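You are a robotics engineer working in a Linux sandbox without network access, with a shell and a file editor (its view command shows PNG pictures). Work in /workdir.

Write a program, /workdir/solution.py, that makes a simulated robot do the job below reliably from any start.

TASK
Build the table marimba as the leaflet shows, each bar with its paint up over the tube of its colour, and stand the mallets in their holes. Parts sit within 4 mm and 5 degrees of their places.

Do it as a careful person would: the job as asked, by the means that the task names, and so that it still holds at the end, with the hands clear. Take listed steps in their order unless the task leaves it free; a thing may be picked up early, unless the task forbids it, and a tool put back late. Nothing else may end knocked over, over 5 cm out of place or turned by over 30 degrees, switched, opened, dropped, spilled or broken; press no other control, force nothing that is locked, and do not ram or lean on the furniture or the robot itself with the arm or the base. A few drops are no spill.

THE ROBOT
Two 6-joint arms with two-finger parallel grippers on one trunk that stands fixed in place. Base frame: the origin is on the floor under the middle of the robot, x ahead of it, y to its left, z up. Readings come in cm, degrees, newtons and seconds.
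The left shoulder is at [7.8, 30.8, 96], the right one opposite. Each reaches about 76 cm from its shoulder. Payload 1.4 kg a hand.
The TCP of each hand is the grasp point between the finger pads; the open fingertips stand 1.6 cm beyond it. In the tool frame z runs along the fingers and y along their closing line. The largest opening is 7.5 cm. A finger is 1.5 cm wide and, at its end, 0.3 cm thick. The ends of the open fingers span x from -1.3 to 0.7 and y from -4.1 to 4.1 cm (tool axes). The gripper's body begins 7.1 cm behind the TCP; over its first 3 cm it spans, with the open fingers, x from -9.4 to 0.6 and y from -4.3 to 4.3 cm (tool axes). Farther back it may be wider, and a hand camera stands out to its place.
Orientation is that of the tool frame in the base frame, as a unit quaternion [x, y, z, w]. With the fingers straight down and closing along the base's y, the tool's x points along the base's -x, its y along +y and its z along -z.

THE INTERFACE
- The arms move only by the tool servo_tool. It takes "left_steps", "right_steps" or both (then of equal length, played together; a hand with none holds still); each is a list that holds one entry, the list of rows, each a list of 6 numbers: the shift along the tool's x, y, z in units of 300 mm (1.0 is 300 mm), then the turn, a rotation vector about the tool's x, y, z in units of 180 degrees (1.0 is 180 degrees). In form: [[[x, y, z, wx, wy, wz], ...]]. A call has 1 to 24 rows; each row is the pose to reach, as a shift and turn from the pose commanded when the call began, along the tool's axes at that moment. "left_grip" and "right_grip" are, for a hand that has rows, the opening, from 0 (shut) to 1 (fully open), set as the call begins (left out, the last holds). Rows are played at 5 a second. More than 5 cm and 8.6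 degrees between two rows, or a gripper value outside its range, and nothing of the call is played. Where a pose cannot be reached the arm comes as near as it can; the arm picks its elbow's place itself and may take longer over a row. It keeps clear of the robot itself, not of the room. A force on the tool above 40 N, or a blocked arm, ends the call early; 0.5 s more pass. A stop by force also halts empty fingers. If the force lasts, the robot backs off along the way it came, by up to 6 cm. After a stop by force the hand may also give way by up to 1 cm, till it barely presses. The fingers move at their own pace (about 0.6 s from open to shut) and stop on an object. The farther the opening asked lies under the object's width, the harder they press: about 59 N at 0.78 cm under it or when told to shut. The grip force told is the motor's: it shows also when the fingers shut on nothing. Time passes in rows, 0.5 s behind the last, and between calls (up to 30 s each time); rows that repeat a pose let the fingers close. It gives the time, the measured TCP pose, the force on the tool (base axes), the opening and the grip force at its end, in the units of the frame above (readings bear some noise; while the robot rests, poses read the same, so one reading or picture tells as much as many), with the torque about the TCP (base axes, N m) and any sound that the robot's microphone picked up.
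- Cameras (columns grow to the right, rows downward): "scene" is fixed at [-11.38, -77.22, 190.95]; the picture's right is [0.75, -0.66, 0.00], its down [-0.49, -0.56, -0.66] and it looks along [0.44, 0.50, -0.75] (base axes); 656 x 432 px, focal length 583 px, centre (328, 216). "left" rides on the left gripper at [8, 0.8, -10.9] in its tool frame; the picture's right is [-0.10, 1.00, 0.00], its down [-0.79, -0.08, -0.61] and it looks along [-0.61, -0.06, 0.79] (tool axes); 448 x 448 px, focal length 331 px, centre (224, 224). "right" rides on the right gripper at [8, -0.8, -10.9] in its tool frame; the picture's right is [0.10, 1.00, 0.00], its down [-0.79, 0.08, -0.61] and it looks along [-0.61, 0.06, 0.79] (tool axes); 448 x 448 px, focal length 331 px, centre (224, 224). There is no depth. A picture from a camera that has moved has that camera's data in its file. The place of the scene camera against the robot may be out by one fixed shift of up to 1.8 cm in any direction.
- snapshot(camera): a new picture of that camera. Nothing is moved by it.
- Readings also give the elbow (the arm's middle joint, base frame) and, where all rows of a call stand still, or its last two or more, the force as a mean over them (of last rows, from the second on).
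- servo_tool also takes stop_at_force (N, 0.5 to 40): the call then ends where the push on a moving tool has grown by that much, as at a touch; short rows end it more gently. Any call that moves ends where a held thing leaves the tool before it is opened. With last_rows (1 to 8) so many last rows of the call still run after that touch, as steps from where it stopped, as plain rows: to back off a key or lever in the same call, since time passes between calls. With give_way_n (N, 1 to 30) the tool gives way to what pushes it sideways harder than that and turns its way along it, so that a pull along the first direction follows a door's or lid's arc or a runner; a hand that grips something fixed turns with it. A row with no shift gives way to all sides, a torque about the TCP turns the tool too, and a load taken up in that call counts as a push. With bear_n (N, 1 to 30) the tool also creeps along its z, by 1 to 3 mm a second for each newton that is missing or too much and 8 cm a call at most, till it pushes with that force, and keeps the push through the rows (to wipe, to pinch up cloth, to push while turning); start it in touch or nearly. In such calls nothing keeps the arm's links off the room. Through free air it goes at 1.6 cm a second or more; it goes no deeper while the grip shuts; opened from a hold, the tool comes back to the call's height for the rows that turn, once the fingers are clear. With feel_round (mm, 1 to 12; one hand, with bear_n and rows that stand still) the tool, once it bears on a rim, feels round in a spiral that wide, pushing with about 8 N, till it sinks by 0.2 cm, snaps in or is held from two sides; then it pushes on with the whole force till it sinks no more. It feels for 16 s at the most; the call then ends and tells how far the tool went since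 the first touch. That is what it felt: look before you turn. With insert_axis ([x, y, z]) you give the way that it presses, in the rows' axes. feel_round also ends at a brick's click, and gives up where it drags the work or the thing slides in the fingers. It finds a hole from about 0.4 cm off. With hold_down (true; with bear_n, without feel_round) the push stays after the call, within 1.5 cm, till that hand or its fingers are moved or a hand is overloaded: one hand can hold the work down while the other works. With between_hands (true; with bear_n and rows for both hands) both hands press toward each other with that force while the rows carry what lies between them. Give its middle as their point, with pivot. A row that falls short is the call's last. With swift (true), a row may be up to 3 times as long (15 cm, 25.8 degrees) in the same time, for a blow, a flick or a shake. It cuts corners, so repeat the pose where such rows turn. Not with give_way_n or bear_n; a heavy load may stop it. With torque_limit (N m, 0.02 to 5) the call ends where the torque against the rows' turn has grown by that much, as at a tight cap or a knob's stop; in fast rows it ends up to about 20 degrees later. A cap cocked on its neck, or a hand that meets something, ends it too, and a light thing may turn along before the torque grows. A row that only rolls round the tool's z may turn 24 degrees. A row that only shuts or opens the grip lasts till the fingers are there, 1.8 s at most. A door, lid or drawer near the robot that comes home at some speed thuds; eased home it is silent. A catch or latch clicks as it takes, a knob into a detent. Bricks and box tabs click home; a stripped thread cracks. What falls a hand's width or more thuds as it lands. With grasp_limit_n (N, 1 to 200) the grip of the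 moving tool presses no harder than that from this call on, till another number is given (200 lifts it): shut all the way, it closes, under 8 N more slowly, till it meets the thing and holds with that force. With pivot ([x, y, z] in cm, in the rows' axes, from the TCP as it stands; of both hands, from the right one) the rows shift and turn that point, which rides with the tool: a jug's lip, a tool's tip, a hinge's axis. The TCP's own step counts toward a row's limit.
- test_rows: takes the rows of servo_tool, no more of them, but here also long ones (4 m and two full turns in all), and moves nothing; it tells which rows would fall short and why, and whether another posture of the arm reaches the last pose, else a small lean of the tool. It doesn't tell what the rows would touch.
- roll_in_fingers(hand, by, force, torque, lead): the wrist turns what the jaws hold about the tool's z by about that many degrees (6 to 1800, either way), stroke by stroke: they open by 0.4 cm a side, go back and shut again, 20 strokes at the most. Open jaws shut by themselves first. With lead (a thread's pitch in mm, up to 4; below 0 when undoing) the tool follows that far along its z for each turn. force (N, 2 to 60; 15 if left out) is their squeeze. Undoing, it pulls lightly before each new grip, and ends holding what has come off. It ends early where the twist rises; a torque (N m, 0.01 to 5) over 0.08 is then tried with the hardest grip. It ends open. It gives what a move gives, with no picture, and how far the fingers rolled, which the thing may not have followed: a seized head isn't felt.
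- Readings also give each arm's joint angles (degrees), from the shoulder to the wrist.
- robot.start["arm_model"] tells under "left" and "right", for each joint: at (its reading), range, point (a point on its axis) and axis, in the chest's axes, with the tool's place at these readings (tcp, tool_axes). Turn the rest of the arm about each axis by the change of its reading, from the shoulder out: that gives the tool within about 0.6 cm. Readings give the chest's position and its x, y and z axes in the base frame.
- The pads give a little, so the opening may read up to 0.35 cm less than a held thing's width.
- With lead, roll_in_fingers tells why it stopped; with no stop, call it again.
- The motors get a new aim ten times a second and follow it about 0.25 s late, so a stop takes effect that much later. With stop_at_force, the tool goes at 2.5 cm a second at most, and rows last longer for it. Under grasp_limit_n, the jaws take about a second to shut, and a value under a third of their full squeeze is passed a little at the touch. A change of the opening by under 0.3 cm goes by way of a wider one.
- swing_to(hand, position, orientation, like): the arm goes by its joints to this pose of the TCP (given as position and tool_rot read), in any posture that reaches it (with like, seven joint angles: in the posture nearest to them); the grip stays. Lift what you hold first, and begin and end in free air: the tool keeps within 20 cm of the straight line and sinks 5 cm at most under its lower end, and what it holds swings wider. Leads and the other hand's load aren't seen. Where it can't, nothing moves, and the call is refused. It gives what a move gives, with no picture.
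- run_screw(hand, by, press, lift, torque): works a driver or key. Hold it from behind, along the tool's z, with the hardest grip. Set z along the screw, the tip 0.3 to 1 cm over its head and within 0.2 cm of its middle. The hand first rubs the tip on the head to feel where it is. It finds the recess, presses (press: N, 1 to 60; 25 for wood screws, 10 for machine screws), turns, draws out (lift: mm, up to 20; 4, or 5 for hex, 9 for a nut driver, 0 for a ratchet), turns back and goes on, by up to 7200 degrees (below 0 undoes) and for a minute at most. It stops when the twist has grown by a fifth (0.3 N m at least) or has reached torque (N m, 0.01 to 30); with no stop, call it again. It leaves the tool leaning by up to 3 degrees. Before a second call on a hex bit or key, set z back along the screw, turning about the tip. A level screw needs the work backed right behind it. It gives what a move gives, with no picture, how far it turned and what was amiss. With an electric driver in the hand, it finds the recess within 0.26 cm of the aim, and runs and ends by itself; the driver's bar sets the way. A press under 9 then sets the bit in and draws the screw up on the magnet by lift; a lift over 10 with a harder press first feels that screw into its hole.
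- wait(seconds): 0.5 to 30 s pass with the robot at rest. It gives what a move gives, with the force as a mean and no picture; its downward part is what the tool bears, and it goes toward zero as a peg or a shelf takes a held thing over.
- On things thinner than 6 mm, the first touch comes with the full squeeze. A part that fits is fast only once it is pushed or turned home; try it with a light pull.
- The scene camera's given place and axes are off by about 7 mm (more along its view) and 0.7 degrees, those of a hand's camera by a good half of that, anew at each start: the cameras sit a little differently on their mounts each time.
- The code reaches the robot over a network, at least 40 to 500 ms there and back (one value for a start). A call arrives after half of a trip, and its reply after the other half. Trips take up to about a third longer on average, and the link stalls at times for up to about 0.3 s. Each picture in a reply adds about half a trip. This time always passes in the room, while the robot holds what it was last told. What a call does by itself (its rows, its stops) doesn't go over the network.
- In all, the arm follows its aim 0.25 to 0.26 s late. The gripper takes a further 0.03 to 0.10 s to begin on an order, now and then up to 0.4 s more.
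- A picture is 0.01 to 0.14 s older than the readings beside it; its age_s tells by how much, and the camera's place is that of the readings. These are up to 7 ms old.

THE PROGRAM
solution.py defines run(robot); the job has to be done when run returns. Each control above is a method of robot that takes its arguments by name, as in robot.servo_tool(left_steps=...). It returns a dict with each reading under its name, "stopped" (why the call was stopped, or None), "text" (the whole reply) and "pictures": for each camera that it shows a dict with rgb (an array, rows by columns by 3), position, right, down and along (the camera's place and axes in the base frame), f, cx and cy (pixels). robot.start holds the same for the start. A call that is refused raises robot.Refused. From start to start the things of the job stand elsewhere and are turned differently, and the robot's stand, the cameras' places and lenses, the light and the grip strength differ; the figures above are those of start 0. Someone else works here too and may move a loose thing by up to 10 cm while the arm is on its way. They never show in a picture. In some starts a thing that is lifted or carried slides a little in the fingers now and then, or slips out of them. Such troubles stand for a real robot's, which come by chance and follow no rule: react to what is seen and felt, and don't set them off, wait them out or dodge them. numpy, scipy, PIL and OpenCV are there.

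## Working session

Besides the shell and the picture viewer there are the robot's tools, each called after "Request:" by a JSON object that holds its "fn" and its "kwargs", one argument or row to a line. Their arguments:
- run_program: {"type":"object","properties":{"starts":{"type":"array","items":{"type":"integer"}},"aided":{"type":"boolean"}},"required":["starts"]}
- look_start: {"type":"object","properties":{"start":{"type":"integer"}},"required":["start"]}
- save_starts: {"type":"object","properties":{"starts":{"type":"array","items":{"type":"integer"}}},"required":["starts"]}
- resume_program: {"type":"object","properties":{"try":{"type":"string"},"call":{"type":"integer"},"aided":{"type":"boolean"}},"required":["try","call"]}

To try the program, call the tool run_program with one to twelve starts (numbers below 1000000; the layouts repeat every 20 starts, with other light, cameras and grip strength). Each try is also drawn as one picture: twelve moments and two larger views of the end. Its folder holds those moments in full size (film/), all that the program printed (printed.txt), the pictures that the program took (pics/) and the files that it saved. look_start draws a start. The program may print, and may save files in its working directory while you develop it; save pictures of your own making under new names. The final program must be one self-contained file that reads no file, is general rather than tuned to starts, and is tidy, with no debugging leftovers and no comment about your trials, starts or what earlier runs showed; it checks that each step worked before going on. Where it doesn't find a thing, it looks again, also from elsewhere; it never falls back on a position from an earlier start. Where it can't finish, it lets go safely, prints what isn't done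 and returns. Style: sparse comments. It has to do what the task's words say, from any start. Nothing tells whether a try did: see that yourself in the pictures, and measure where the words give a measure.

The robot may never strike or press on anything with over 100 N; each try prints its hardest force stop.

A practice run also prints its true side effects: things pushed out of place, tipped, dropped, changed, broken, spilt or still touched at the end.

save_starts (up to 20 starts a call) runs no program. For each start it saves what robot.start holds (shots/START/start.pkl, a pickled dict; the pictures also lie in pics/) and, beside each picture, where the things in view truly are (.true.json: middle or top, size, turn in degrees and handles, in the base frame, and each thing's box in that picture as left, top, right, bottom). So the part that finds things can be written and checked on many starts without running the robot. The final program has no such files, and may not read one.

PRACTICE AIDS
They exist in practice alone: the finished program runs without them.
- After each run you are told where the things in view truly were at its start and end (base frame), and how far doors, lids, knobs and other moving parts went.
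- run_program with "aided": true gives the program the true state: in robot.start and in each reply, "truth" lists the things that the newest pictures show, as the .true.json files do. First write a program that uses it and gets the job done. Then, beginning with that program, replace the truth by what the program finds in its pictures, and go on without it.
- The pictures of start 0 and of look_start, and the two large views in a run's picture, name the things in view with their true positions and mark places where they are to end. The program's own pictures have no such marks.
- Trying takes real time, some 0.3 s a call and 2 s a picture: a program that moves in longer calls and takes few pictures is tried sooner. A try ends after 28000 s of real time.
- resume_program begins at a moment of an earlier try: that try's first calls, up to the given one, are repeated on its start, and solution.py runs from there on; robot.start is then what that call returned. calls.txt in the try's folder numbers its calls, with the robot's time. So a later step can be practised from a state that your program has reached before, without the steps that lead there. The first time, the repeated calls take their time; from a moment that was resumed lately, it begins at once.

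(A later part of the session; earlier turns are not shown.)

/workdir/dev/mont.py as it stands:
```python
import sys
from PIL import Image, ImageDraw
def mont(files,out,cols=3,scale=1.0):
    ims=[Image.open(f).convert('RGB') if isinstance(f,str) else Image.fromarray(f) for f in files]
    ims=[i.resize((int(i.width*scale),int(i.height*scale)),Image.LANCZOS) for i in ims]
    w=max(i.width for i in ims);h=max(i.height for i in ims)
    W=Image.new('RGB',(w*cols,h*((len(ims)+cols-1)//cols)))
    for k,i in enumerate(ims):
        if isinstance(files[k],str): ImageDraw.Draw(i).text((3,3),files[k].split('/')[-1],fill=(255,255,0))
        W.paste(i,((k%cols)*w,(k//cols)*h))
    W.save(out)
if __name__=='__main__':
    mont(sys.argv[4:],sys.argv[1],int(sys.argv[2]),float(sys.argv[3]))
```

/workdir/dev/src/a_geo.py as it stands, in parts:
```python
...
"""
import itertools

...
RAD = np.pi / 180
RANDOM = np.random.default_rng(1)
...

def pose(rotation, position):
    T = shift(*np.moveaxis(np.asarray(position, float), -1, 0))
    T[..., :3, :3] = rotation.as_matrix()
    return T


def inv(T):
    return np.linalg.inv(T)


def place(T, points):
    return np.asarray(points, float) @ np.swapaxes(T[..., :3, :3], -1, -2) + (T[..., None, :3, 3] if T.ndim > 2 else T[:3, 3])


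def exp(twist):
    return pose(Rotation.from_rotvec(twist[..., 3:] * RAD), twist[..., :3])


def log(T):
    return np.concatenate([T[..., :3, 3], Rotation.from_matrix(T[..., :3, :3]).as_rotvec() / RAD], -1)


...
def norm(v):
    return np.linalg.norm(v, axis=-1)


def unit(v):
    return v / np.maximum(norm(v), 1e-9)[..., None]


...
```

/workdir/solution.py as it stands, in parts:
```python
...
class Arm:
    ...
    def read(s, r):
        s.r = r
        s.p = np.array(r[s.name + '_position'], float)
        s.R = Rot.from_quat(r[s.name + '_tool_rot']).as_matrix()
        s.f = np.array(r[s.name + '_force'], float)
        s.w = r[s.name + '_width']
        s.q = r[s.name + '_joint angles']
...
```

View /workdir/tmp/a.png

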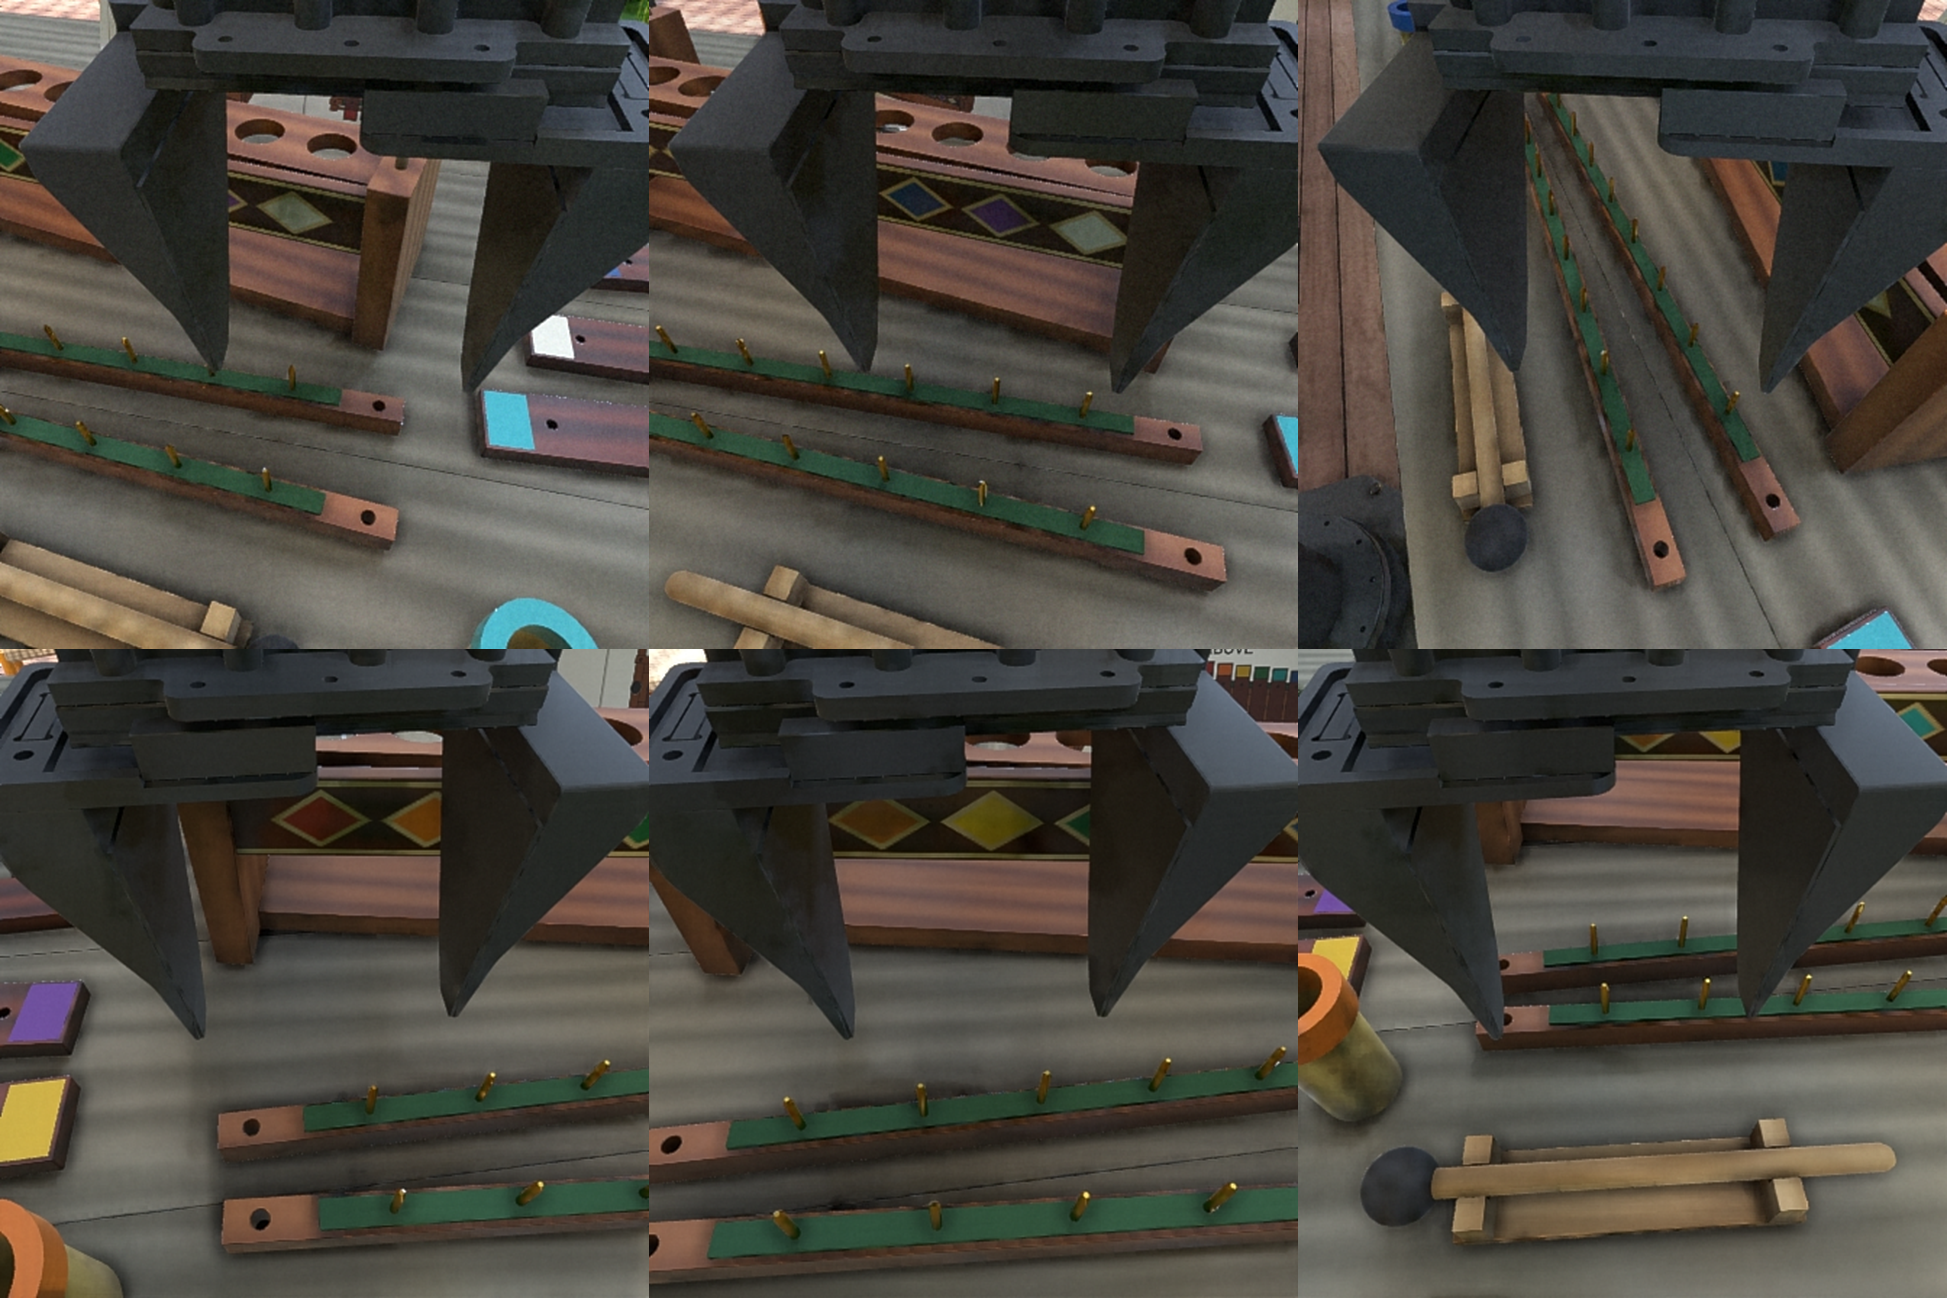

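```bash
cd /workdir/dev/src; cat > b_shapes.py <<'E'

# ---------------------------------------------------------------- shapes

PAINTS = ('red', 'orange', 'yellow', 'green', 'teal', 'blue', 'purple', 'white')
SLOT_Y = (3.5 - np.arange(8)) * 4.4
SHELF_TOP, BOARD_TOP, BOARD_Y, DOWEL_TOP = 9.38, 11.05, 20.0, 12.45
DOWEL_X = {1: 5.48, -1: 3.48}
TUBE_HEIGHT = (7.85, 6.95, 6.15, 5.85, 5.15, 4.65, 4.2, 3.9)
COLLAR, COLLAR_RADIUS = 1.37, 1.95
RAIL_TOP, FELT_TOP, PIN_TOP, END_PIN = 1.5, 1.75, 3.9, 15.42
BAR_LENGTH = 19 - 0.8 * np.arange(8)
BAR_WIDTH, BAR_TOP = 3.6, 1.15
MALLET_HALF, MALLET_HEAD, MALLET_LEVEL = 9.4, 8.18, 2.3
FACES = 14


def ring(radius, z, count, x=0.0, y=0.0):
    a = np.arange(count) * 2 * np.pi / count
    return np.c_[x + radius * np.cos(a), y + radius * np.sin(a), np.full(count, z)]


def corners(x0, x1, y0, y1, z):
    return np.array([[x0, y0, z], [x1, y0, z], [x1, y1, z], [x0, y1, z]], float)


class Solids:
    """Convex bodies, each as its planes and a ball round it."""

    def __init__(self, planes=(), balls=()):
        self.planes, self.balls = np.reshape(planes, (-1, FACES, 4)), np.reshape(balls, (-1, 4))

    @staticmethod
    def hull(points):
        planes = np.unique(ConvexHull(points).equations.round(5), axis=0)
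        middle = (points.min(0) + points.max(0)) / 2
        return Solids(np.resize(planes, (FACES, 4)), [*middle, norm(points - middle).max()])

    @staticmethod
    def join(many):
        many = [Solids(), *many]
        return Solids(np.concatenate([s.planes for s in many]), np.concatenate([s.balls for s in many]))

    def moved(self, T, grow=0.0):
        return Solids(self.planes @ inv(T) - [0, 0, 0, grow], np.c_[place(T, self.balls[:, :3]), self.balls[:, 3] + grow])

    def hide(self, points):
        """Which points are hidden from an eye at the origin."""
        centre, radius = self.balls[:, :3], self.balls[:, 3]
        along = unit(points) @ centre.T
        i, k = np.nonzero(((centre ** 2).sum(1) - along ** 2 < radius ** 2) & (along - radius < norm(points)[:, None]))
        rate = (self.planes[k, :, :3] @ points[i, :, None])[..., 0]
        t = -(self.planes[k, :, 3] + 0.03) / np.where(abs(rate) < 1e-9, 1e-9, rate)
        hit = np.where(rate < 0, t, 0).max(1, initial=0) < np.where(rate >= 0, t, 1).min(1, initial=1)
        return np.bincount(i[hit], minlength=len(points)) > 0

    def distance(self, points, radii, most=3.0):
        """The least gap between the bodies and each set of balls in a stack."""
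        flat = points.reshape(-1, 3)
        radii = np.broadcast_to(radii, points.shape[:-1]).ravel()
        gap = np.full(len(flat), most)
        low, high = flat.min(0), flat.max(0)
        for planes, ball in zip(self.planes, self.balls):
            if norm(ball[:3] - np.clip(ball[:3], low, high)) < ball[3] + radii.max() + most:
                i = np.nonzero(((flat - ball[:3]) ** 2).sum(1) < (ball[3] + radii + most) ** 2)[0]
                gap[i] = np.minimum(gap[i], (planes[:, :3] @ flat[i].T + planes[:, 3:]).max(0) - radii[i])
        return gap.reshape(points.shape[:-1]).min(-1)


class Shape:
    """What a thing shows (edges, round outlines, coloured spots) and the room that it fills."""

    def __init__(self):
        self.edges, self.rods, self.balls = np.zeros((0, 2, 3)), [], []
        self.spots, self.colours = np.zeros((0, 3)), np.zeros(0, str)
        self.solids, self.fences, self.skin = Solids(), Solids(), np.zeros((0, 3))

    def path(self, points, closed=True, step=0.25):
        points = np.asarray(points, float)
        for a, b in list(zip(points, np.roll(points, -1, 0)))[:None if closed else -1]:
            n = max(1, round(norm(b - a) / step))
            middles = a + np.outer((np.arange(n) + 0.5) / n, b - a)
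            self.edges = np.r_[self.edges, np.stack([middles, np.tile((b - a) / n, (n, 1))], 1)]

    def circle(self, radius, z, count=32, x=0.0, y=0.0):
        self.path(ring(radius / np.cos(np.pi / count), z, count, x, y), step=9)

    def fill(self, points, opaque=True):
        if opaque:
            self.solids = Solids.join([self.solids, Solids.hull(points)])
        self.fences = Solids.join([self.fences, Solids.hull(points)])
        self.skin = np.r_[self.skin, points]

    def prism(self, base, height, step=0.25):
        top = base + [0, 0, height]
        self.fill(np.r_[base, top])
        self.path(base, step=step)
        self.path(top, step=step)
        for a, b in zip(base, top):
            self.path([a, b], False)

    def rod(self, radius, z0, z1, x=0.0, y=0.0, opaque=None):
        count = max(3, round((z1 - z0) / 0.3))
        self.rods += [(x, y, z0 + (z1 - z0) * (k + 0.5) / count, radius, (z1 - z0) / count) for k in range(count)]
        if opaque is not None:
            self.fill(np.r_[ring(radius, z0, 12, x, y), ring(radius, z1, 12, x, y)], opaque)

    def paint(self, colour, points):
        self.spots, self.colours = np.r_[self.spots, points], np.r_[self.colours, [colour] * len(points)]

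    def outline(self, eye):
        """Edge points and the step along the edge at each, as seen from the eye."""
        found = [self.edges]
        if self.rods:
            rods = np.array(self.rods)
            to_eye = (eye - rods[:, :3]) * [1, 1, 0]
            c = np.minimum(rods[:, 3] / norm(to_eye), 1)[:, None]
            for side in (1, -1):
                out = c * unit(to_eye) + side * np.sqrt(1 - c * c) * np.cross([0, 0, 1], unit(to_eye))
                found.append(np.stack([rods[:, :3] + rods[:, 3:4] * out, rods[:, 4:] * [0, 0, side]], 1))
        for centre, radius in self.balls:
            c, to_eye = radius / norm(eye - centre), unit(eye - centre)
            u = unit(np.cross(to_eye, [0.3, 0.5, 0.8]))
            out = ring(radius * np.sqrt(max(1 - c * c, 0)), 0, 32) @ [u, np.cross(to_eye, u), to_eye]
            found.append(np.stack([centre + c * radius * to_eye + out, np.cross(to_eye, out) * np.pi / 16], 1))
        return np.moveaxis(np.concatenate(found), 1, 0)


def frame_shape():
    s = Shape()
    for side, half in ((1, 7.63), (-1, 5.64)):
        s.prism(corners(-half, half, side * 19, side * 21, 0), BOARD_TOP, 0.35)
        s.circle(0.55, BOARD_TOP, 16, 0, side * BOARD_Y)
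        for x in (DOWEL_X[side], -DOWEL_X[side]):
            s.rod(0.3, BOARD_TOP, DOWEL_TOP - 0.3, x, side * BOARD_Y)
            s.fill(np.r_[ring(0.35, BOARD_TOP, 4, x, side * BOARD_Y), ring(0.35, DOWEL_TOP, 4, x, side * BOARD_Y)], False)
        s.paint('wood', [[-half, side * BOARD_Y, z] for z in (2, 5, 8, 10)])
    s.prism(corners(-2.8, 2.8, -19, 19, SHELF_TOP - 0.95), 0.95, 0.5)
    s.prism(corners(-4.92, 4.92, -19, 19, 0), 1.35, 0.6)
    front = np.array([[1, 0, 0, 0], [-0.05, 1, 0, 0], [0, 0, 1, 0], [-6.38, 0, 0, 1]]).T
    s.prism(place(front, corners(0, 0.93, -19, 19, 7.3)), 3.03, 0.5)
    for k, y in enumerate(SLOT_Y):
        s.circle(1.73 - 0.05 * k, SHELF_TOP, 32, 0, y)
        diamond = np.array([[0, 1.58, 0], [0, 0, 1.02], [0, -1.58, 0], [0, 0, -1.02]])
        s.path(place(front, diamond + [0, y, 8.69]), step=0.35)
        s.paint(PAINTS[k], place(front, diamond * 0.35 + [0, y, 8.69]))
        s.paint('wood', [[-3.5, y, 1.35]])
    return s


def tube_shape(k):
    s, top = Shape(), TUBE_HEIGHT[k]
    for radius, z in ((COLLAR_RADIUS, top), (1.375 - 0.05 * k, top), (COLLAR_RADIUS, top - COLLAR), (1.62 - 0.05 * k, 0)):
        s.circle(radius, z)
    s.rod(COLLAR_RADIUS, top - COLLAR, top, opaque=True)
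    s.rod(1.68 - 0.05 * k, 0.2, top - COLLAR, opaque=True)
    s.paint(PAINTS[k], np.r_[ring(1.65 - 0.025 * k, top, 10), ring(COLLAR_RADIUS, top - 0.6, 10)])
    s.paint('bamboo', np.r_[ring(1.68 - 0.05 * k, (top - COLLAR) / 2, 6), ring(1.68 - 0.05 * k, 0.7, 6), [[0, 0, top]]])
    return s


def rail_shape():
    s = Shape()
    s.prism(corners(-0.7, 0.7, -21.3, 21.3, 0), RAIL_TOP, 0.4)
    s.path(corners(-0.55, 0.55, -18, 18, FELT_TOP), step=0.4)
    s.fill(np.r_[corners(-0.55, 0.55, -18, 18, RAIL_TOP), corners(-0.55, 0.55, -18, 18, FELT_TOP)])
    for side in (1, -1):
        s.circle(0.33, RAIL_TOP, 12, 0, side * 20.03)
        s.paint('wood', [[x, side * y, RAIL_TOP] for x in (-0.45, 0.45) for y in (18.6, 19.3, 20.8)])
    for y in SLOT_Y * END_PIN / SLOT_Y[0]:
        s.rod(0.15, FELT_TOP, PIN_TOP - 0.2, 0, y)
        s.fill(np.r_[ring(0.2, FELT_TOP, 4, 0, y), ring(0.2, PIN_TOP, 4, 0, y)], False)
        s.paint('felt', [[0, y - 1.4, FELT_TOP], [0, y + 1.4, FELT_TOP]])
    return s


def bar_shape(k):
    s, half, w = Shape(), BAR_LENGTH[k] / 2, BAR_WIDTH / 2
    s.prism(corners(-half, half, -w, w, 0), BAR_TOP)
    for side in (1, -1):
        s.path([[side * (half - 2.4), -w, BAR_TOP], [side * (half - 2.4), w, BAR_TOP]], False)
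        s.circle(0.26, BAR_TOP, 10, side * 0.554 * half)
        s.paint(PAINTS[k], corners(side * (half - 1.8), side * (half - 0.6), -1.1, 1.1, BAR_TOP))
        s.paint('rosewood', corners(side * (half - 3.1), side * 1.5, -1.1, 1.1, BAR_TOP))
    return s


def mallet_shape():
    s = Shape()
    s.rod(0.5, 0.4 - MALLET_HALF, MALLET_HEAD - 1.2, opaque=True)
    s.balls = [(np.array([0, 0, MALLET_HEAD]), 1.22), (np.array([0, 0, 0.5 - MALLET_HALF]), 0.5)]
    s.fill(np.r_[ring(1.2, MALLET_HEAD, 6), [[0, 0, MALLET_HEAD - 1.2], [0, 0, MALLET_HEAD + 1.2]]])
    s.paint('rubber', np.r_[ring(1.2, MALLET_HEAD, 8), ring(0.85, MALLET_HEAD + 0.85, 6), ring(0.85, MALLET_HEAD - 0.85, 6)])
    s.paint('beech', np.concatenate([ring(0.5, z, 4) for z in (-8.5, -7, -3, 0, 3, 6.3)]))
    return s


def rest_shape():
    s = Shape()
    s.prism(corners(-6, 6, -1.55, 1.55, 0), 0.5)
    for x, y in itertools.product((-5.5, 5.5), (-1.05, 1.05)):
        s.prism(corners(x - 0.5, x + 0.5, y - 0.5, y + 0.5, 0.5), 2.1)
    s.paint('beech', np.r_[corners(-5.5, 5.5, -1.05, 1.05, 2.6), corners(-3, 3, -1.2, 1.2, 0.5)])
    return s


FINGER = np.array([[0.55, 0, 1.6], [-0.55, 0, 1.6], [0.55, 0.22, 1.6], [-0.55, 0.22, 1.6], [-0.9, 0, 1.3], [-6, 0, -3.9],
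                   [0.6, 0.6, -1], [0.6, 2.15, -5.5], [0.6, 0.2, -5.5], [-7.5, 2.15, -5.5], [-7.5, 0.2, -5.5]])


def finger_shape(opening):
    s = Shape()
    for side in (1, -1):
        f = (FINGER + [0, opening / 2, 0]) * [1, side, 1]
        s.fill(f[[0, 1, 2, 3, 4, 6, 8, 10]])
        s.fill(f[[0, 5, 6, 7, 8, 9, 10]])
        s.path(f[[7, 6, 2, 0, 1, 4, 5]], False, 0.12)
    s.fill(np.r_[corners(-9.4, 0.9, -7, 7, -5.6), corners(-9.4, 0.9, -7, 7, -13)])
    return s

E
cat > c_view.py <<'E'

# ---------------------------------------------------------------- pictures

# hue and its spread; then the ranges of saturation and of brightness against the table (logarithms)
COLOURS = {
    'red': (-3, 9, 0.6, 9, -1.2, 2), 'orange': (33, 8, 0.8, 9, -1.0, 2), 'yellow': (55, 9, 0.7, 9, -1.0, 2),
    'green': (140, 20, 0.3, 9, -1.2, 2), 'teal': (186, 12, 0.35, 9, -1.0, 2), 'blue': (212, 12, 0.4, 9, -1.2, 2),
    'purple': (272, 20, 0.3, 9, -1.2, 2), 'white': (0, 999, -1, 0.25, 0.25, 2), 'felt': (150, 25, 0.25, 9, -1.6, 0.3),
    'wood': (20, 14, 0.25, 1.2, -1.4, 0.7), 'rosewood': (0, 30, 0.12, 0.8, -1.2, 0.4), 'bamboo': (52, 18, 0.2, 9, -2.5, 0.5),
    'beech': (40, 14, 0.2, 0.9, -0.6, 0.8), 'rubber': (0, 999, -1, 0.35, -3, -0.4),
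}


def strength(change):
    grey = change.mean(-1)
    return np.sqrt(grey ** 2 + 4 * ((change - grey[..., None]) ** 2).mean(-1))


class View:
    """One picture, with the maps of edges and colours that shapes are matched against."""

    def __init__(self, picture):
        self.f, self.centre = picture['f'], np.array([picture['cx'], picture['cy']]) - 0.5
        self.image = cv2.GaussianBlur(picture['rgb'].astype(np.float32) + 20, (0, 0), 0.6)
        self.size = np.array(self.image.shape[1::-1])
        self.free = np.ones(self.image.shape[:2], np.uint8)
        self.tint, self.maps = np.zeros(3, np.float32), {}

    def project(self, points):
        return points[..., :2] / np.maximum(points[..., 2:], 0.5) * self.f + self.centre

    def rays(self, pixels):
        return np.c_[(pixels - self.centre) / self.f, np.ones(len(pixels))]

    def shows(self, points, border=4):
        pixels = self.project(points)
        return (points[..., Z] > 2) & (pixels > border).all(-1) & (pixels < self.size - 1 - border).all(-1)

    def index(self, points):
        x, y = np.moveaxis(np.clip(self.project(points) + 0.5, 0, self.size - 1).astype(int), -1, 0)
        return y, x

    def cover(self, points):
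        cv2.fillConvexPoly(self.free, cv2.convexHull(self.project(points).astype(np.int32)), 0)

    def neutral(self, chart):
        chart = chart * self.free
        chart[..., [0, -1], :] = chart[..., [0, -1]] = 0
        return chart

    def colour(self, name):
        """From -1 to 1: how much each pixel looks like the colour."""
        if 'hue' not in self.maps:
            r, g, b = cv2.split(np.log(self.image) - self.tint)
            u, v = r - (g + b) / 2, (g - b) * 0.866
            self.maps['hue'] = np.arctan2(v, u) / RAD, np.hypot(u, v), np.maximum(np.maximum(r, g), b)
        if name not in self.maps:
            (hue, sat, light), (mean, spread, s0, s1, l0, l1) = self.maps['hue'], COLOURS[name]
            room = np.minimum(2 * (1.25 - abs((hue - mean + 180) % 360 - 180) / spread), np.minimum(light - l0, l1 - light) / 0.15)
            self.maps[name] = self.neutral(np.clip(np.minimum(room, np.minimum(sat - s0, s1 - sat) / 0.1), -1, 1).astype(np.float32))
        return self.maps[name]

    def ridges(self, blur):
        """Edges in eight directions, smeared, less their surroundings."""
        if 'edges' not in self.maps:
            r, g, b = cv2.split(np.log(self.image))
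            slopes = [(cv2.Sobel(c, -1, 1, 0) / 8, cv2.Sobel(c, -1, 0, 1) / 8) for c in ((r + g + b) / 3, (r - b) * 0.8, (r + b - 2 * g) * 0.5)]
            xx, xy, yy = (sum(s[i] * s[j] for s in slopes) for i, j in ((0, 0), (0, 1), (1, 1)))
            across = [np.sqrt(abs(xx * c * c + xy * (2 * c * s) + yy * s * s)) for c, s, _ in ring(1, 0, 16)[:8].tolist()]
            self.maps['edges'] = [np.clip((across[k] - 1.2 * across[k - 4]) / 0.06, 0, 1) * self.free for k in range(8)]
        if blur not in self.maps:
            wide = [cv2.GaussianBlur(cv2.dilate(e, np.ones((2 * blur + 1,) * 2)), (0, 0), blur) for e in self.maps['edges']]
            self.maps[blur] = self.neutral(np.array([w - 0.7 * cv2.blur(w, (14 * blur + 1,) * 2) for w in wide]))
        return self.maps[blur]

    def edges(self, shape, T, others):
        """The shape's edge points in sight: places on it, pixels, normals in the picture, weights."""
        points, steps = shape.outline(inv(T)[:3, 3])
        seen = place(T, points)
        i = np.nonzero(self.shows(seen))[0]
        i = i[~Solids.join([others, shape.solids.moved(T)]).hide(seen[i])]
        pixels = self.project(seen[i])
        along = (self.project(place(T, points[i] + steps[i] / 100)) - pixels) * 100
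        return points[i], pixels, unit(along[:, ::-1] * [1, -1]), np.minimum(norm(along) / 4, 1)

    def spots(self, shape, T, others):
        seen = place(T, shape.spots)
        i = np.nonzero(self.shows(seen))[0]
        return i[~Solids.join([others, shape.solids.moved(T)]).hide(seen[i])]

    def colour_score(self, shape, spots, poses):
        """The sum of the spots' likeness to their colours, for each pose."""
        score = np.zeros(len(poses))
        for name in set(shape.colours[spots]):
            score += self.colour(name)[self.index(place(poses, shape.spots[spots][shape.colours[spots] == name]))].sum(1)
        return score

    def match(self, pixels, normals, reach):
        """The way along each normal to the likeliest edge, and that edge's strength."""
        k = np.arange(-reach - 0.5, reach + 0.6, 0.5)
        line = pixels[:, None] + k[:, None] * normals[:, None]
        strip = sum(cv2.remap(self.image, (line + side * normals[:, None, ::-1] * [1, -1]).astype(np.float32), None,
                              cv2.INTER_LINEAR, borderMode=cv2.BORDER_REPLICATE) for side in (-1.2, 0, 1.2))
        g, k = strength((strip[:, 2:] - strip[:, :-2]) / strip.mean(1, keepdims=True)), k[1:-1]
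        peaks = np.where((g[:, 1:-1] >= g[:, 2:]) & (g[:, 1:-1] > g[:, :-2]), g[:, 1:-1], 0)
        j = 1 + (np.minimum(peaks, 0.15 + 0.2 * peaks) * np.exp(-(k[1:-1] / reach) ** 2)).argmax(1)
        i = np.arange(len(pixels))
        left, middle, right = g[i, j - 1], g[i, j], g[i, j + 1]
        return k[j] + np.clip((left - right) / np.minimum(left - 2 * middle + right, -1e-6), -1, 1) / 4, peaks[i, j - 1]

    def slopes(self, T, points, normals):
        """How far each edge point moves along its normal for a small twist of the pose."""
        seen = place(T, points)
        pull = np.c_[normals, -(normals * seen[:, :2]).sum(1) / seen[:, Z]] * self.f / seen[:, 2:] @ T[:3, :3]
        return np.c_[pull, np.cross(points, pull) * RAD]

    def search(self, shape, T, doubt, others):
        """The twist of the pose, within the doubt, that lays the shape best on the edges and colours."""
        points, _, normals, weights = self.edges(shape, T, others)
        if weights.sum() < 8:
            return np.zeros(6)
        root = np.linalg.cholesky(doubt)
        spread = np.sqrt(np.average(((self.slopes(T, points, normals) @ root) ** 2).sum(1), weights=weights))
        i = np.searchsorted(np.cumsum(weights), (np.arange(140) + 0.5) / 140 * weights.sum())
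        points, ways = points[i], np.round(np.arctan2(normals[i, 1], normals[i, 0]) / np.pi * 8).astype(int) % 8
        spots = self.spots(shape, T, others)
        best, scale, count = np.zeros((1, 6)), 1.0, 1200 if spread > 8 else 360
        while spread * scale > 0.7:
            tries = np.r_[best, np.repeat(best, count // len(best), 0) + RANDOM.normal(size=(count, 6)) * scale * 1.2]
            poses = T @ exp(tries @ root.T)
            score = 60 * self.ridges(3 if spread * scale > 5 else 1)[(ways, *self.index(place(poses, points)))].mean(1)
            score += self.colour_score(shape, spots, poses) * min(1, 16 / max(len(spots), 1)) - (tries ** 2).sum(1) / 2
            best, scale, count = tries[np.argsort(-score)[:20]], scale * 0.55, 360
        return root @ best[0]

    def fit(self, shape, T, doubt, others):
        """Fits the shape near the pose; None if too little of it is in sight."""
        twist, trust = self.search(shape, T, doubt, others), np.linalg.inv(doubt)
        for reach in (4, 3, 2):
            now = T @ exp(twist)
            points, pixels, normals, weights = self.edges(shape, now, others)
            if weights.sum() < 8:
                return None
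            gaps, peaks = self.match(pixels, normals, reach)
            slopes, step = self.slopes(now, points, normals), np.zeros(6)
            for _ in range(5):
                w = weights * np.minimum(peaks / 0.1, 1) / (1 + ((gaps - slopes @ step) * 3 / reach) ** 2) ** 2
                known = slopes.T @ (slopes * w[:, None]) + trust
                step = np.linalg.solve(known, slopes.T @ (w * gaps) - trust @ twist)
            twist = log(exp(twist) @ exp(step))
        hits = weights * np.minimum(peaks / 0.08, 1) * (abs(gaps - slopes @ step) < 0.8)
        spots = self.spots(shape, now, others)
        return Fit(twist, np.linalg.inv(known), weights.sum(), hits.sum() / weights.sum(), len(spots),
                   self.colour_score(shape, spots, now[None])[0] / max(len(spots), 1), twist @ trust @ twist)

E
sed -i 's/^import itertools$/import itertools\nfrom collections import namedtuple/' a_geo.py
sed -i "s/^def strength(change):/Fit = namedtuple('Fit', 'twist doubt length edges spots colour surprise')\n\n\ndef strength(change):/" c_view.py
cd ..; cat > build.py <<'E'
import glob,sys
def source(): return ''.join(open(f).read() for f in sorted(glob.glob('/workdir/dev/src/[a-z]_*.py')))
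open('/workdir/dev/m.py','w').write(source())
if len(sys.argv)>1:
    s=source()
    if sys.argv[1]!='final': s+='\n\n'+open('/workdir/dev/hooks.py').read()+'\n\n'+''.join(open('/workdir/dev/'+f).read() for f in sys.argv[1:] if f!='dev')
    open('/workdir/solution.py','w').write(s)
E
cat > show.py <<'E'
from m import *
from mont import mont
np.set_printoptions(suppress=True,precision=2,linewidth=200)
def camera_of(pic): return pose(Rotation.from_matrix(np.c_[pic['right'],pic['down'],pic['along']]),pic['position'])
def overlay(v,items,s=2,gamma=.75,col=(0,255,0)):
    im=cv2.resize((255*((v.image-20).clip(0,255)/255.)**gamma).astype(np.uint8),None,fx=s,fy=s,interpolation=cv2.INTER_CUBIC)
    for it in items:
        shape,T,others=it[:3]
        for u in v.edges(shape,T,others)[1]:
            x,y=((u+.5)*s-.5).round().astype(int); im[y,x:x+2]=it[3] if len(it)>3 else col
    return im[::-1,::-1].copy()
E
python build.py; cat > t_fing.py <<'E'
from show import *
import pickle,time
ims=[]
def tool(r,c): return pose(Rotation.from_quat(r[c+'_tool_rot']),r[c+'_position'])
F=finger_shape(7.5)
for c in('left','right'):
  E=[]
  for k in range(20):
    r=pickle.load(open(f'../shots/{k}/start.pkl','rb')); pic=r['pictures'][c]; v=View(pic)
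    T=inv(camera_of(pic))@tool(r,c); t0=time.time()
    f=v.fit(F,T,np.diag(np.array([.4,.4,.4,.5,.5,.5])**2),Solids())
    print(c,k,pic['f'],log(inv(T)),f.twist,round(f.edges,2),round(time.time()-t0,2)); E.append(f.twist)
    if k<3: ims.append(overlay(v,[(F,T@exp(f.twist),Solids())])[:640])
  print(np.mean(E,0),np.std(E,0))
mont(ims,'../tmp/a.png',2,1)
E
python t_fing.py
```

```text
left 0 331.4 [  8.03   0.82 -10.94 -28.47 -31.42  91.73] [-0.03 -0.04  0.06  0.32 -1.41 -0.09] 0.59 0.09
left 1 331.4 [  8.04   0.81 -10.89 -28.5  -31.45  91.87] [ 0.58 -0.62 -0.01  0.26 -1.27  0.23] 0.59 0.06
left 2 331.4 [  8.08   0.77 -10.89 -28.55 -31.46  91.93] [ 0.18 -0.05  0.04 -0.02 -1.45  0.06] 0.56 0.05
left 3 331.4 [  7.99   0.79 -10.9  -28.41 -31.34  91.8 ] [ 0.14  0.17  0.19 -0.12 -1.26  0.05] 0.6 0.05
left 4 331.4 [  7.98   0.79 -10.9  -28.47 -31.22  91.73] [ 0.02  0.33 -0.65  0.08 -1.22 -0.2 ] 0.58 0.05
left 5 331.4 [  8.03   0.8  -10.91 -28.45 -31.34  91.86] [ 0.15 -0.1   0.37  0.12 -1.56  0.04] 0.57 0.06
left 6 331.4 [  8.02   0.79 -10.88 -28.42 -31.43  91.72] [ 0.41  0.14 -0.27  0.5  -1.23 -0.37] 0.53 0.05
left 7 331.4 [  7.99   0.79 -10.9  -28.41 -31.53  91.77] [ 0.49  0.03 -1.    0.28 -1.04 -0.13] 0.59 0.05
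left 8 331.4 [  8.     0.79 -10.9  -28.45 -31.41  91.94] [-0.21 -0.29  0.84  0.05 -1.48  0.09] 0.59 0.05
left 9 331.4 [  8.02   0.78 -10.89 -28.54 -31.34  91.8 ] [-0.01 -0.38  0.38  0.06 -1.38  0.02] 0.65 0.05
left 10 331.4 [  8.03   0.79 -10.9  -28.61 -31.39  91.76] [-0.13 -0.57  0.24  0.21 -1.03 -0.07] 0.44 0.05
left 11 331.4 [  8.01   0.81 -10.91 -28.43 -31.25  91.82] [ 0.4   0.76 -0.14 -0.31 -1.12  0.02] 0.66 0.05
left 12 331.4 [  8.04   0.79 -10.92 -28.41 -31.36  91.9 ] [-0.44 -0.2   0.49 -0.19 -1.54  0.2 ] 0.58 0.09
left 13 331.4 [  8.02   0.75 -10.92 -28.46 -31.32  91.79] [-0.2  -0.43  0.01  0.13 -1.47 -0.06] 0.56 0.07
left 14 331.4 [  7.99   0.79 -10.89 -28.38 -31.27  91.83] [ 0.47  0.08 -0.   -0.13 -1.39  0.14] 0.6 0.05
left 15 331.4 [  8.04   0.76 -10.89 -28.51 -31.47  91.71] [-0.31 -0.17  0.12 -0.15 -1.59  0.17] 0.62 0.05
left 16 331.4 [  8.     0.78 -10.89 -28.57 -31.29  91.86] [-0.28 -0.24  0.78  0.06 -1.52 -0.04] 0.58 0.05
left 17 331.4 [  8.04   0.79 -10.88 -28.47 -31.42  91.75] [-0.04 -0.13 -0.42  0.11 -1.19 -0.08] 0.49 0.05
left 18 331.4 [  8.02   0.79 -10.9  -28.45 -31.29  91.8 ] [ 0.96  0.22 -0.86 -0.11 -0.89  0.01] 0.61 0.05
left 19 331.4 [  7.99   0.76 -10.92 -28.48 -31.28  91.88] [-0.16 -0.13  0.34  0.14 -1.49 -0.06] 0.57 0.05
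[ 0.1  -0.08  0.03  0.07 -1.33 -0.  ] [0.35 0.31 0.47 0.19 0.19 0.14]
right 0 331.4 [  8.02  -0.72 -10.94 -30.58 -27.66  81.18] [-0.07 -0.44  0.25  0.22 -1.44  0.02] 0.57 0.05
right 1 331.4 [  8.04  -0.77 -10.95 -30.63 -27.69  81.2 ] [ 0.9   0.06 -0.92 -0.19 -1.27  0.11] 0.57 0.05
right 2 331.4 [  8.03  -0.85 -10.96 -30.56 -27.77  81.25] [-0.18  0.08 -0.34 -0.49 -1.39  0.28] 0.56 0.05
right 3 331.4 [  7.96  -0.74 -10.94 -30.56 -27.64  81.18] [ 0.51 -0.05 -0.08 -0.39 -1.28  0.19] 0.59 0.05
right 4 331.4 [  8.06  -0.83 -10.93 -30.66 -27.61  81.07] [ 0.11 -0.16 -0.28  0.01 -1.23  0.  ] 0.52 0.06
right 5 331.4 [  8.05  -0.84 -10.92 -30.56 -27.64  81.1 ] [ 0.22  0.24  0.32 -0.54 -1.44  0.18] 0.6 0.05
right 6 331.4 [  8.05  -0.85 -10.97 -30.62 -27.68  81.07] [-0.02  0.04 -0.12 -0.43 -1.34  0.15] 0.55 0.05
right 7 331.4 [  7.92  -0.82 -10.95 -30.52 -27.8   81.12] [ 0.06 -0.14 -0.03  0.43 -1.25 -0.18] 0.59 0.05
right 8 331.4 [  8.03  -0.72 -10.95 -30.45 -27.81  81.2 ] [ 0.22  0.48 -0.05 -0.25 -0.92 -0.18] 0.61 0.05
right 9 331.4 [  8.04  -0.76 -10.94 -30.6  -27.56  81.11] [ 0.02  0.15  0.   -0.07 -1.48 -0.04] 0.64 0.05
right 10 331.4 [  8.06  -0.82 -10.93 -30.73 -27.89  81.09] [-0.11 -0.08  0.39  0.12 -1.5  -0.23] 0.56 0.05
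right 11 331.4 [  8.07  -0.74 -10.94 -30.6  -27.56  81.07] [ 0.03 -0.   -0.7   0.13 -1.1  -0.09] 0.54 0.05
right 12 331.4 [  7.99  -0.83 -10.98 -30.4  -27.66  81.23] [ 0.38  0.16 -0.83 -0.02 -1.01 -0.2 ] 0.58 0.05
right 13 331.4 [  7.94  -0.79 -10.95 -30.64 -27.69  81.06] [ 0.61  0.11 -0.84 -0.5  -1.21  0.27] 0.58 0.05
right 14 331.4 [  7.96  -0.78 -10.95 -30.5  -27.61  81.1 ] [ 0.41  0.14 -0.24 -0.32 -1.27  0.13] 0.63 0.05
right 15 331.4 [  8.01  -0.87 -10.92 -30.58 -27.82  81.02] [ 0.4   0.02 -0.49 -0.21 -1.22  0.04] 0.62 0.05
right 16 331.4 [  8.01  -0.76 -10.96 -30.62 -27.57  81.18] [-0.41  0.12  0.29  0.12 -1.39 -0.13] 0.53 0.05
right 17 331.4 [  8.05  -0.86 -10.94 -30.68 -27.74  81.17] [-0.03 -0.06  0.09 -0.34 -1.4   0.14] 0.54 0.05
right 18 331.4 [  7.96  -0.78 -10.95 -30.6  -27.62  81.11] [-0.09 -0.23 -0.02 -0.16 -1.    0.01] 0.51 0.05
right 19 331.4 [  7.96  -0.75 -10.94 -30.55 -27.6   81.08] [ 0.13 -0.   -0.58 -0.11 -1.29 -0.04] 0.55 0.05
[ 0.16  0.02 -0.21 -0.15 -1.27  0.02] [0.3  0.19 0.4  0.26 0.16 0.15]
```

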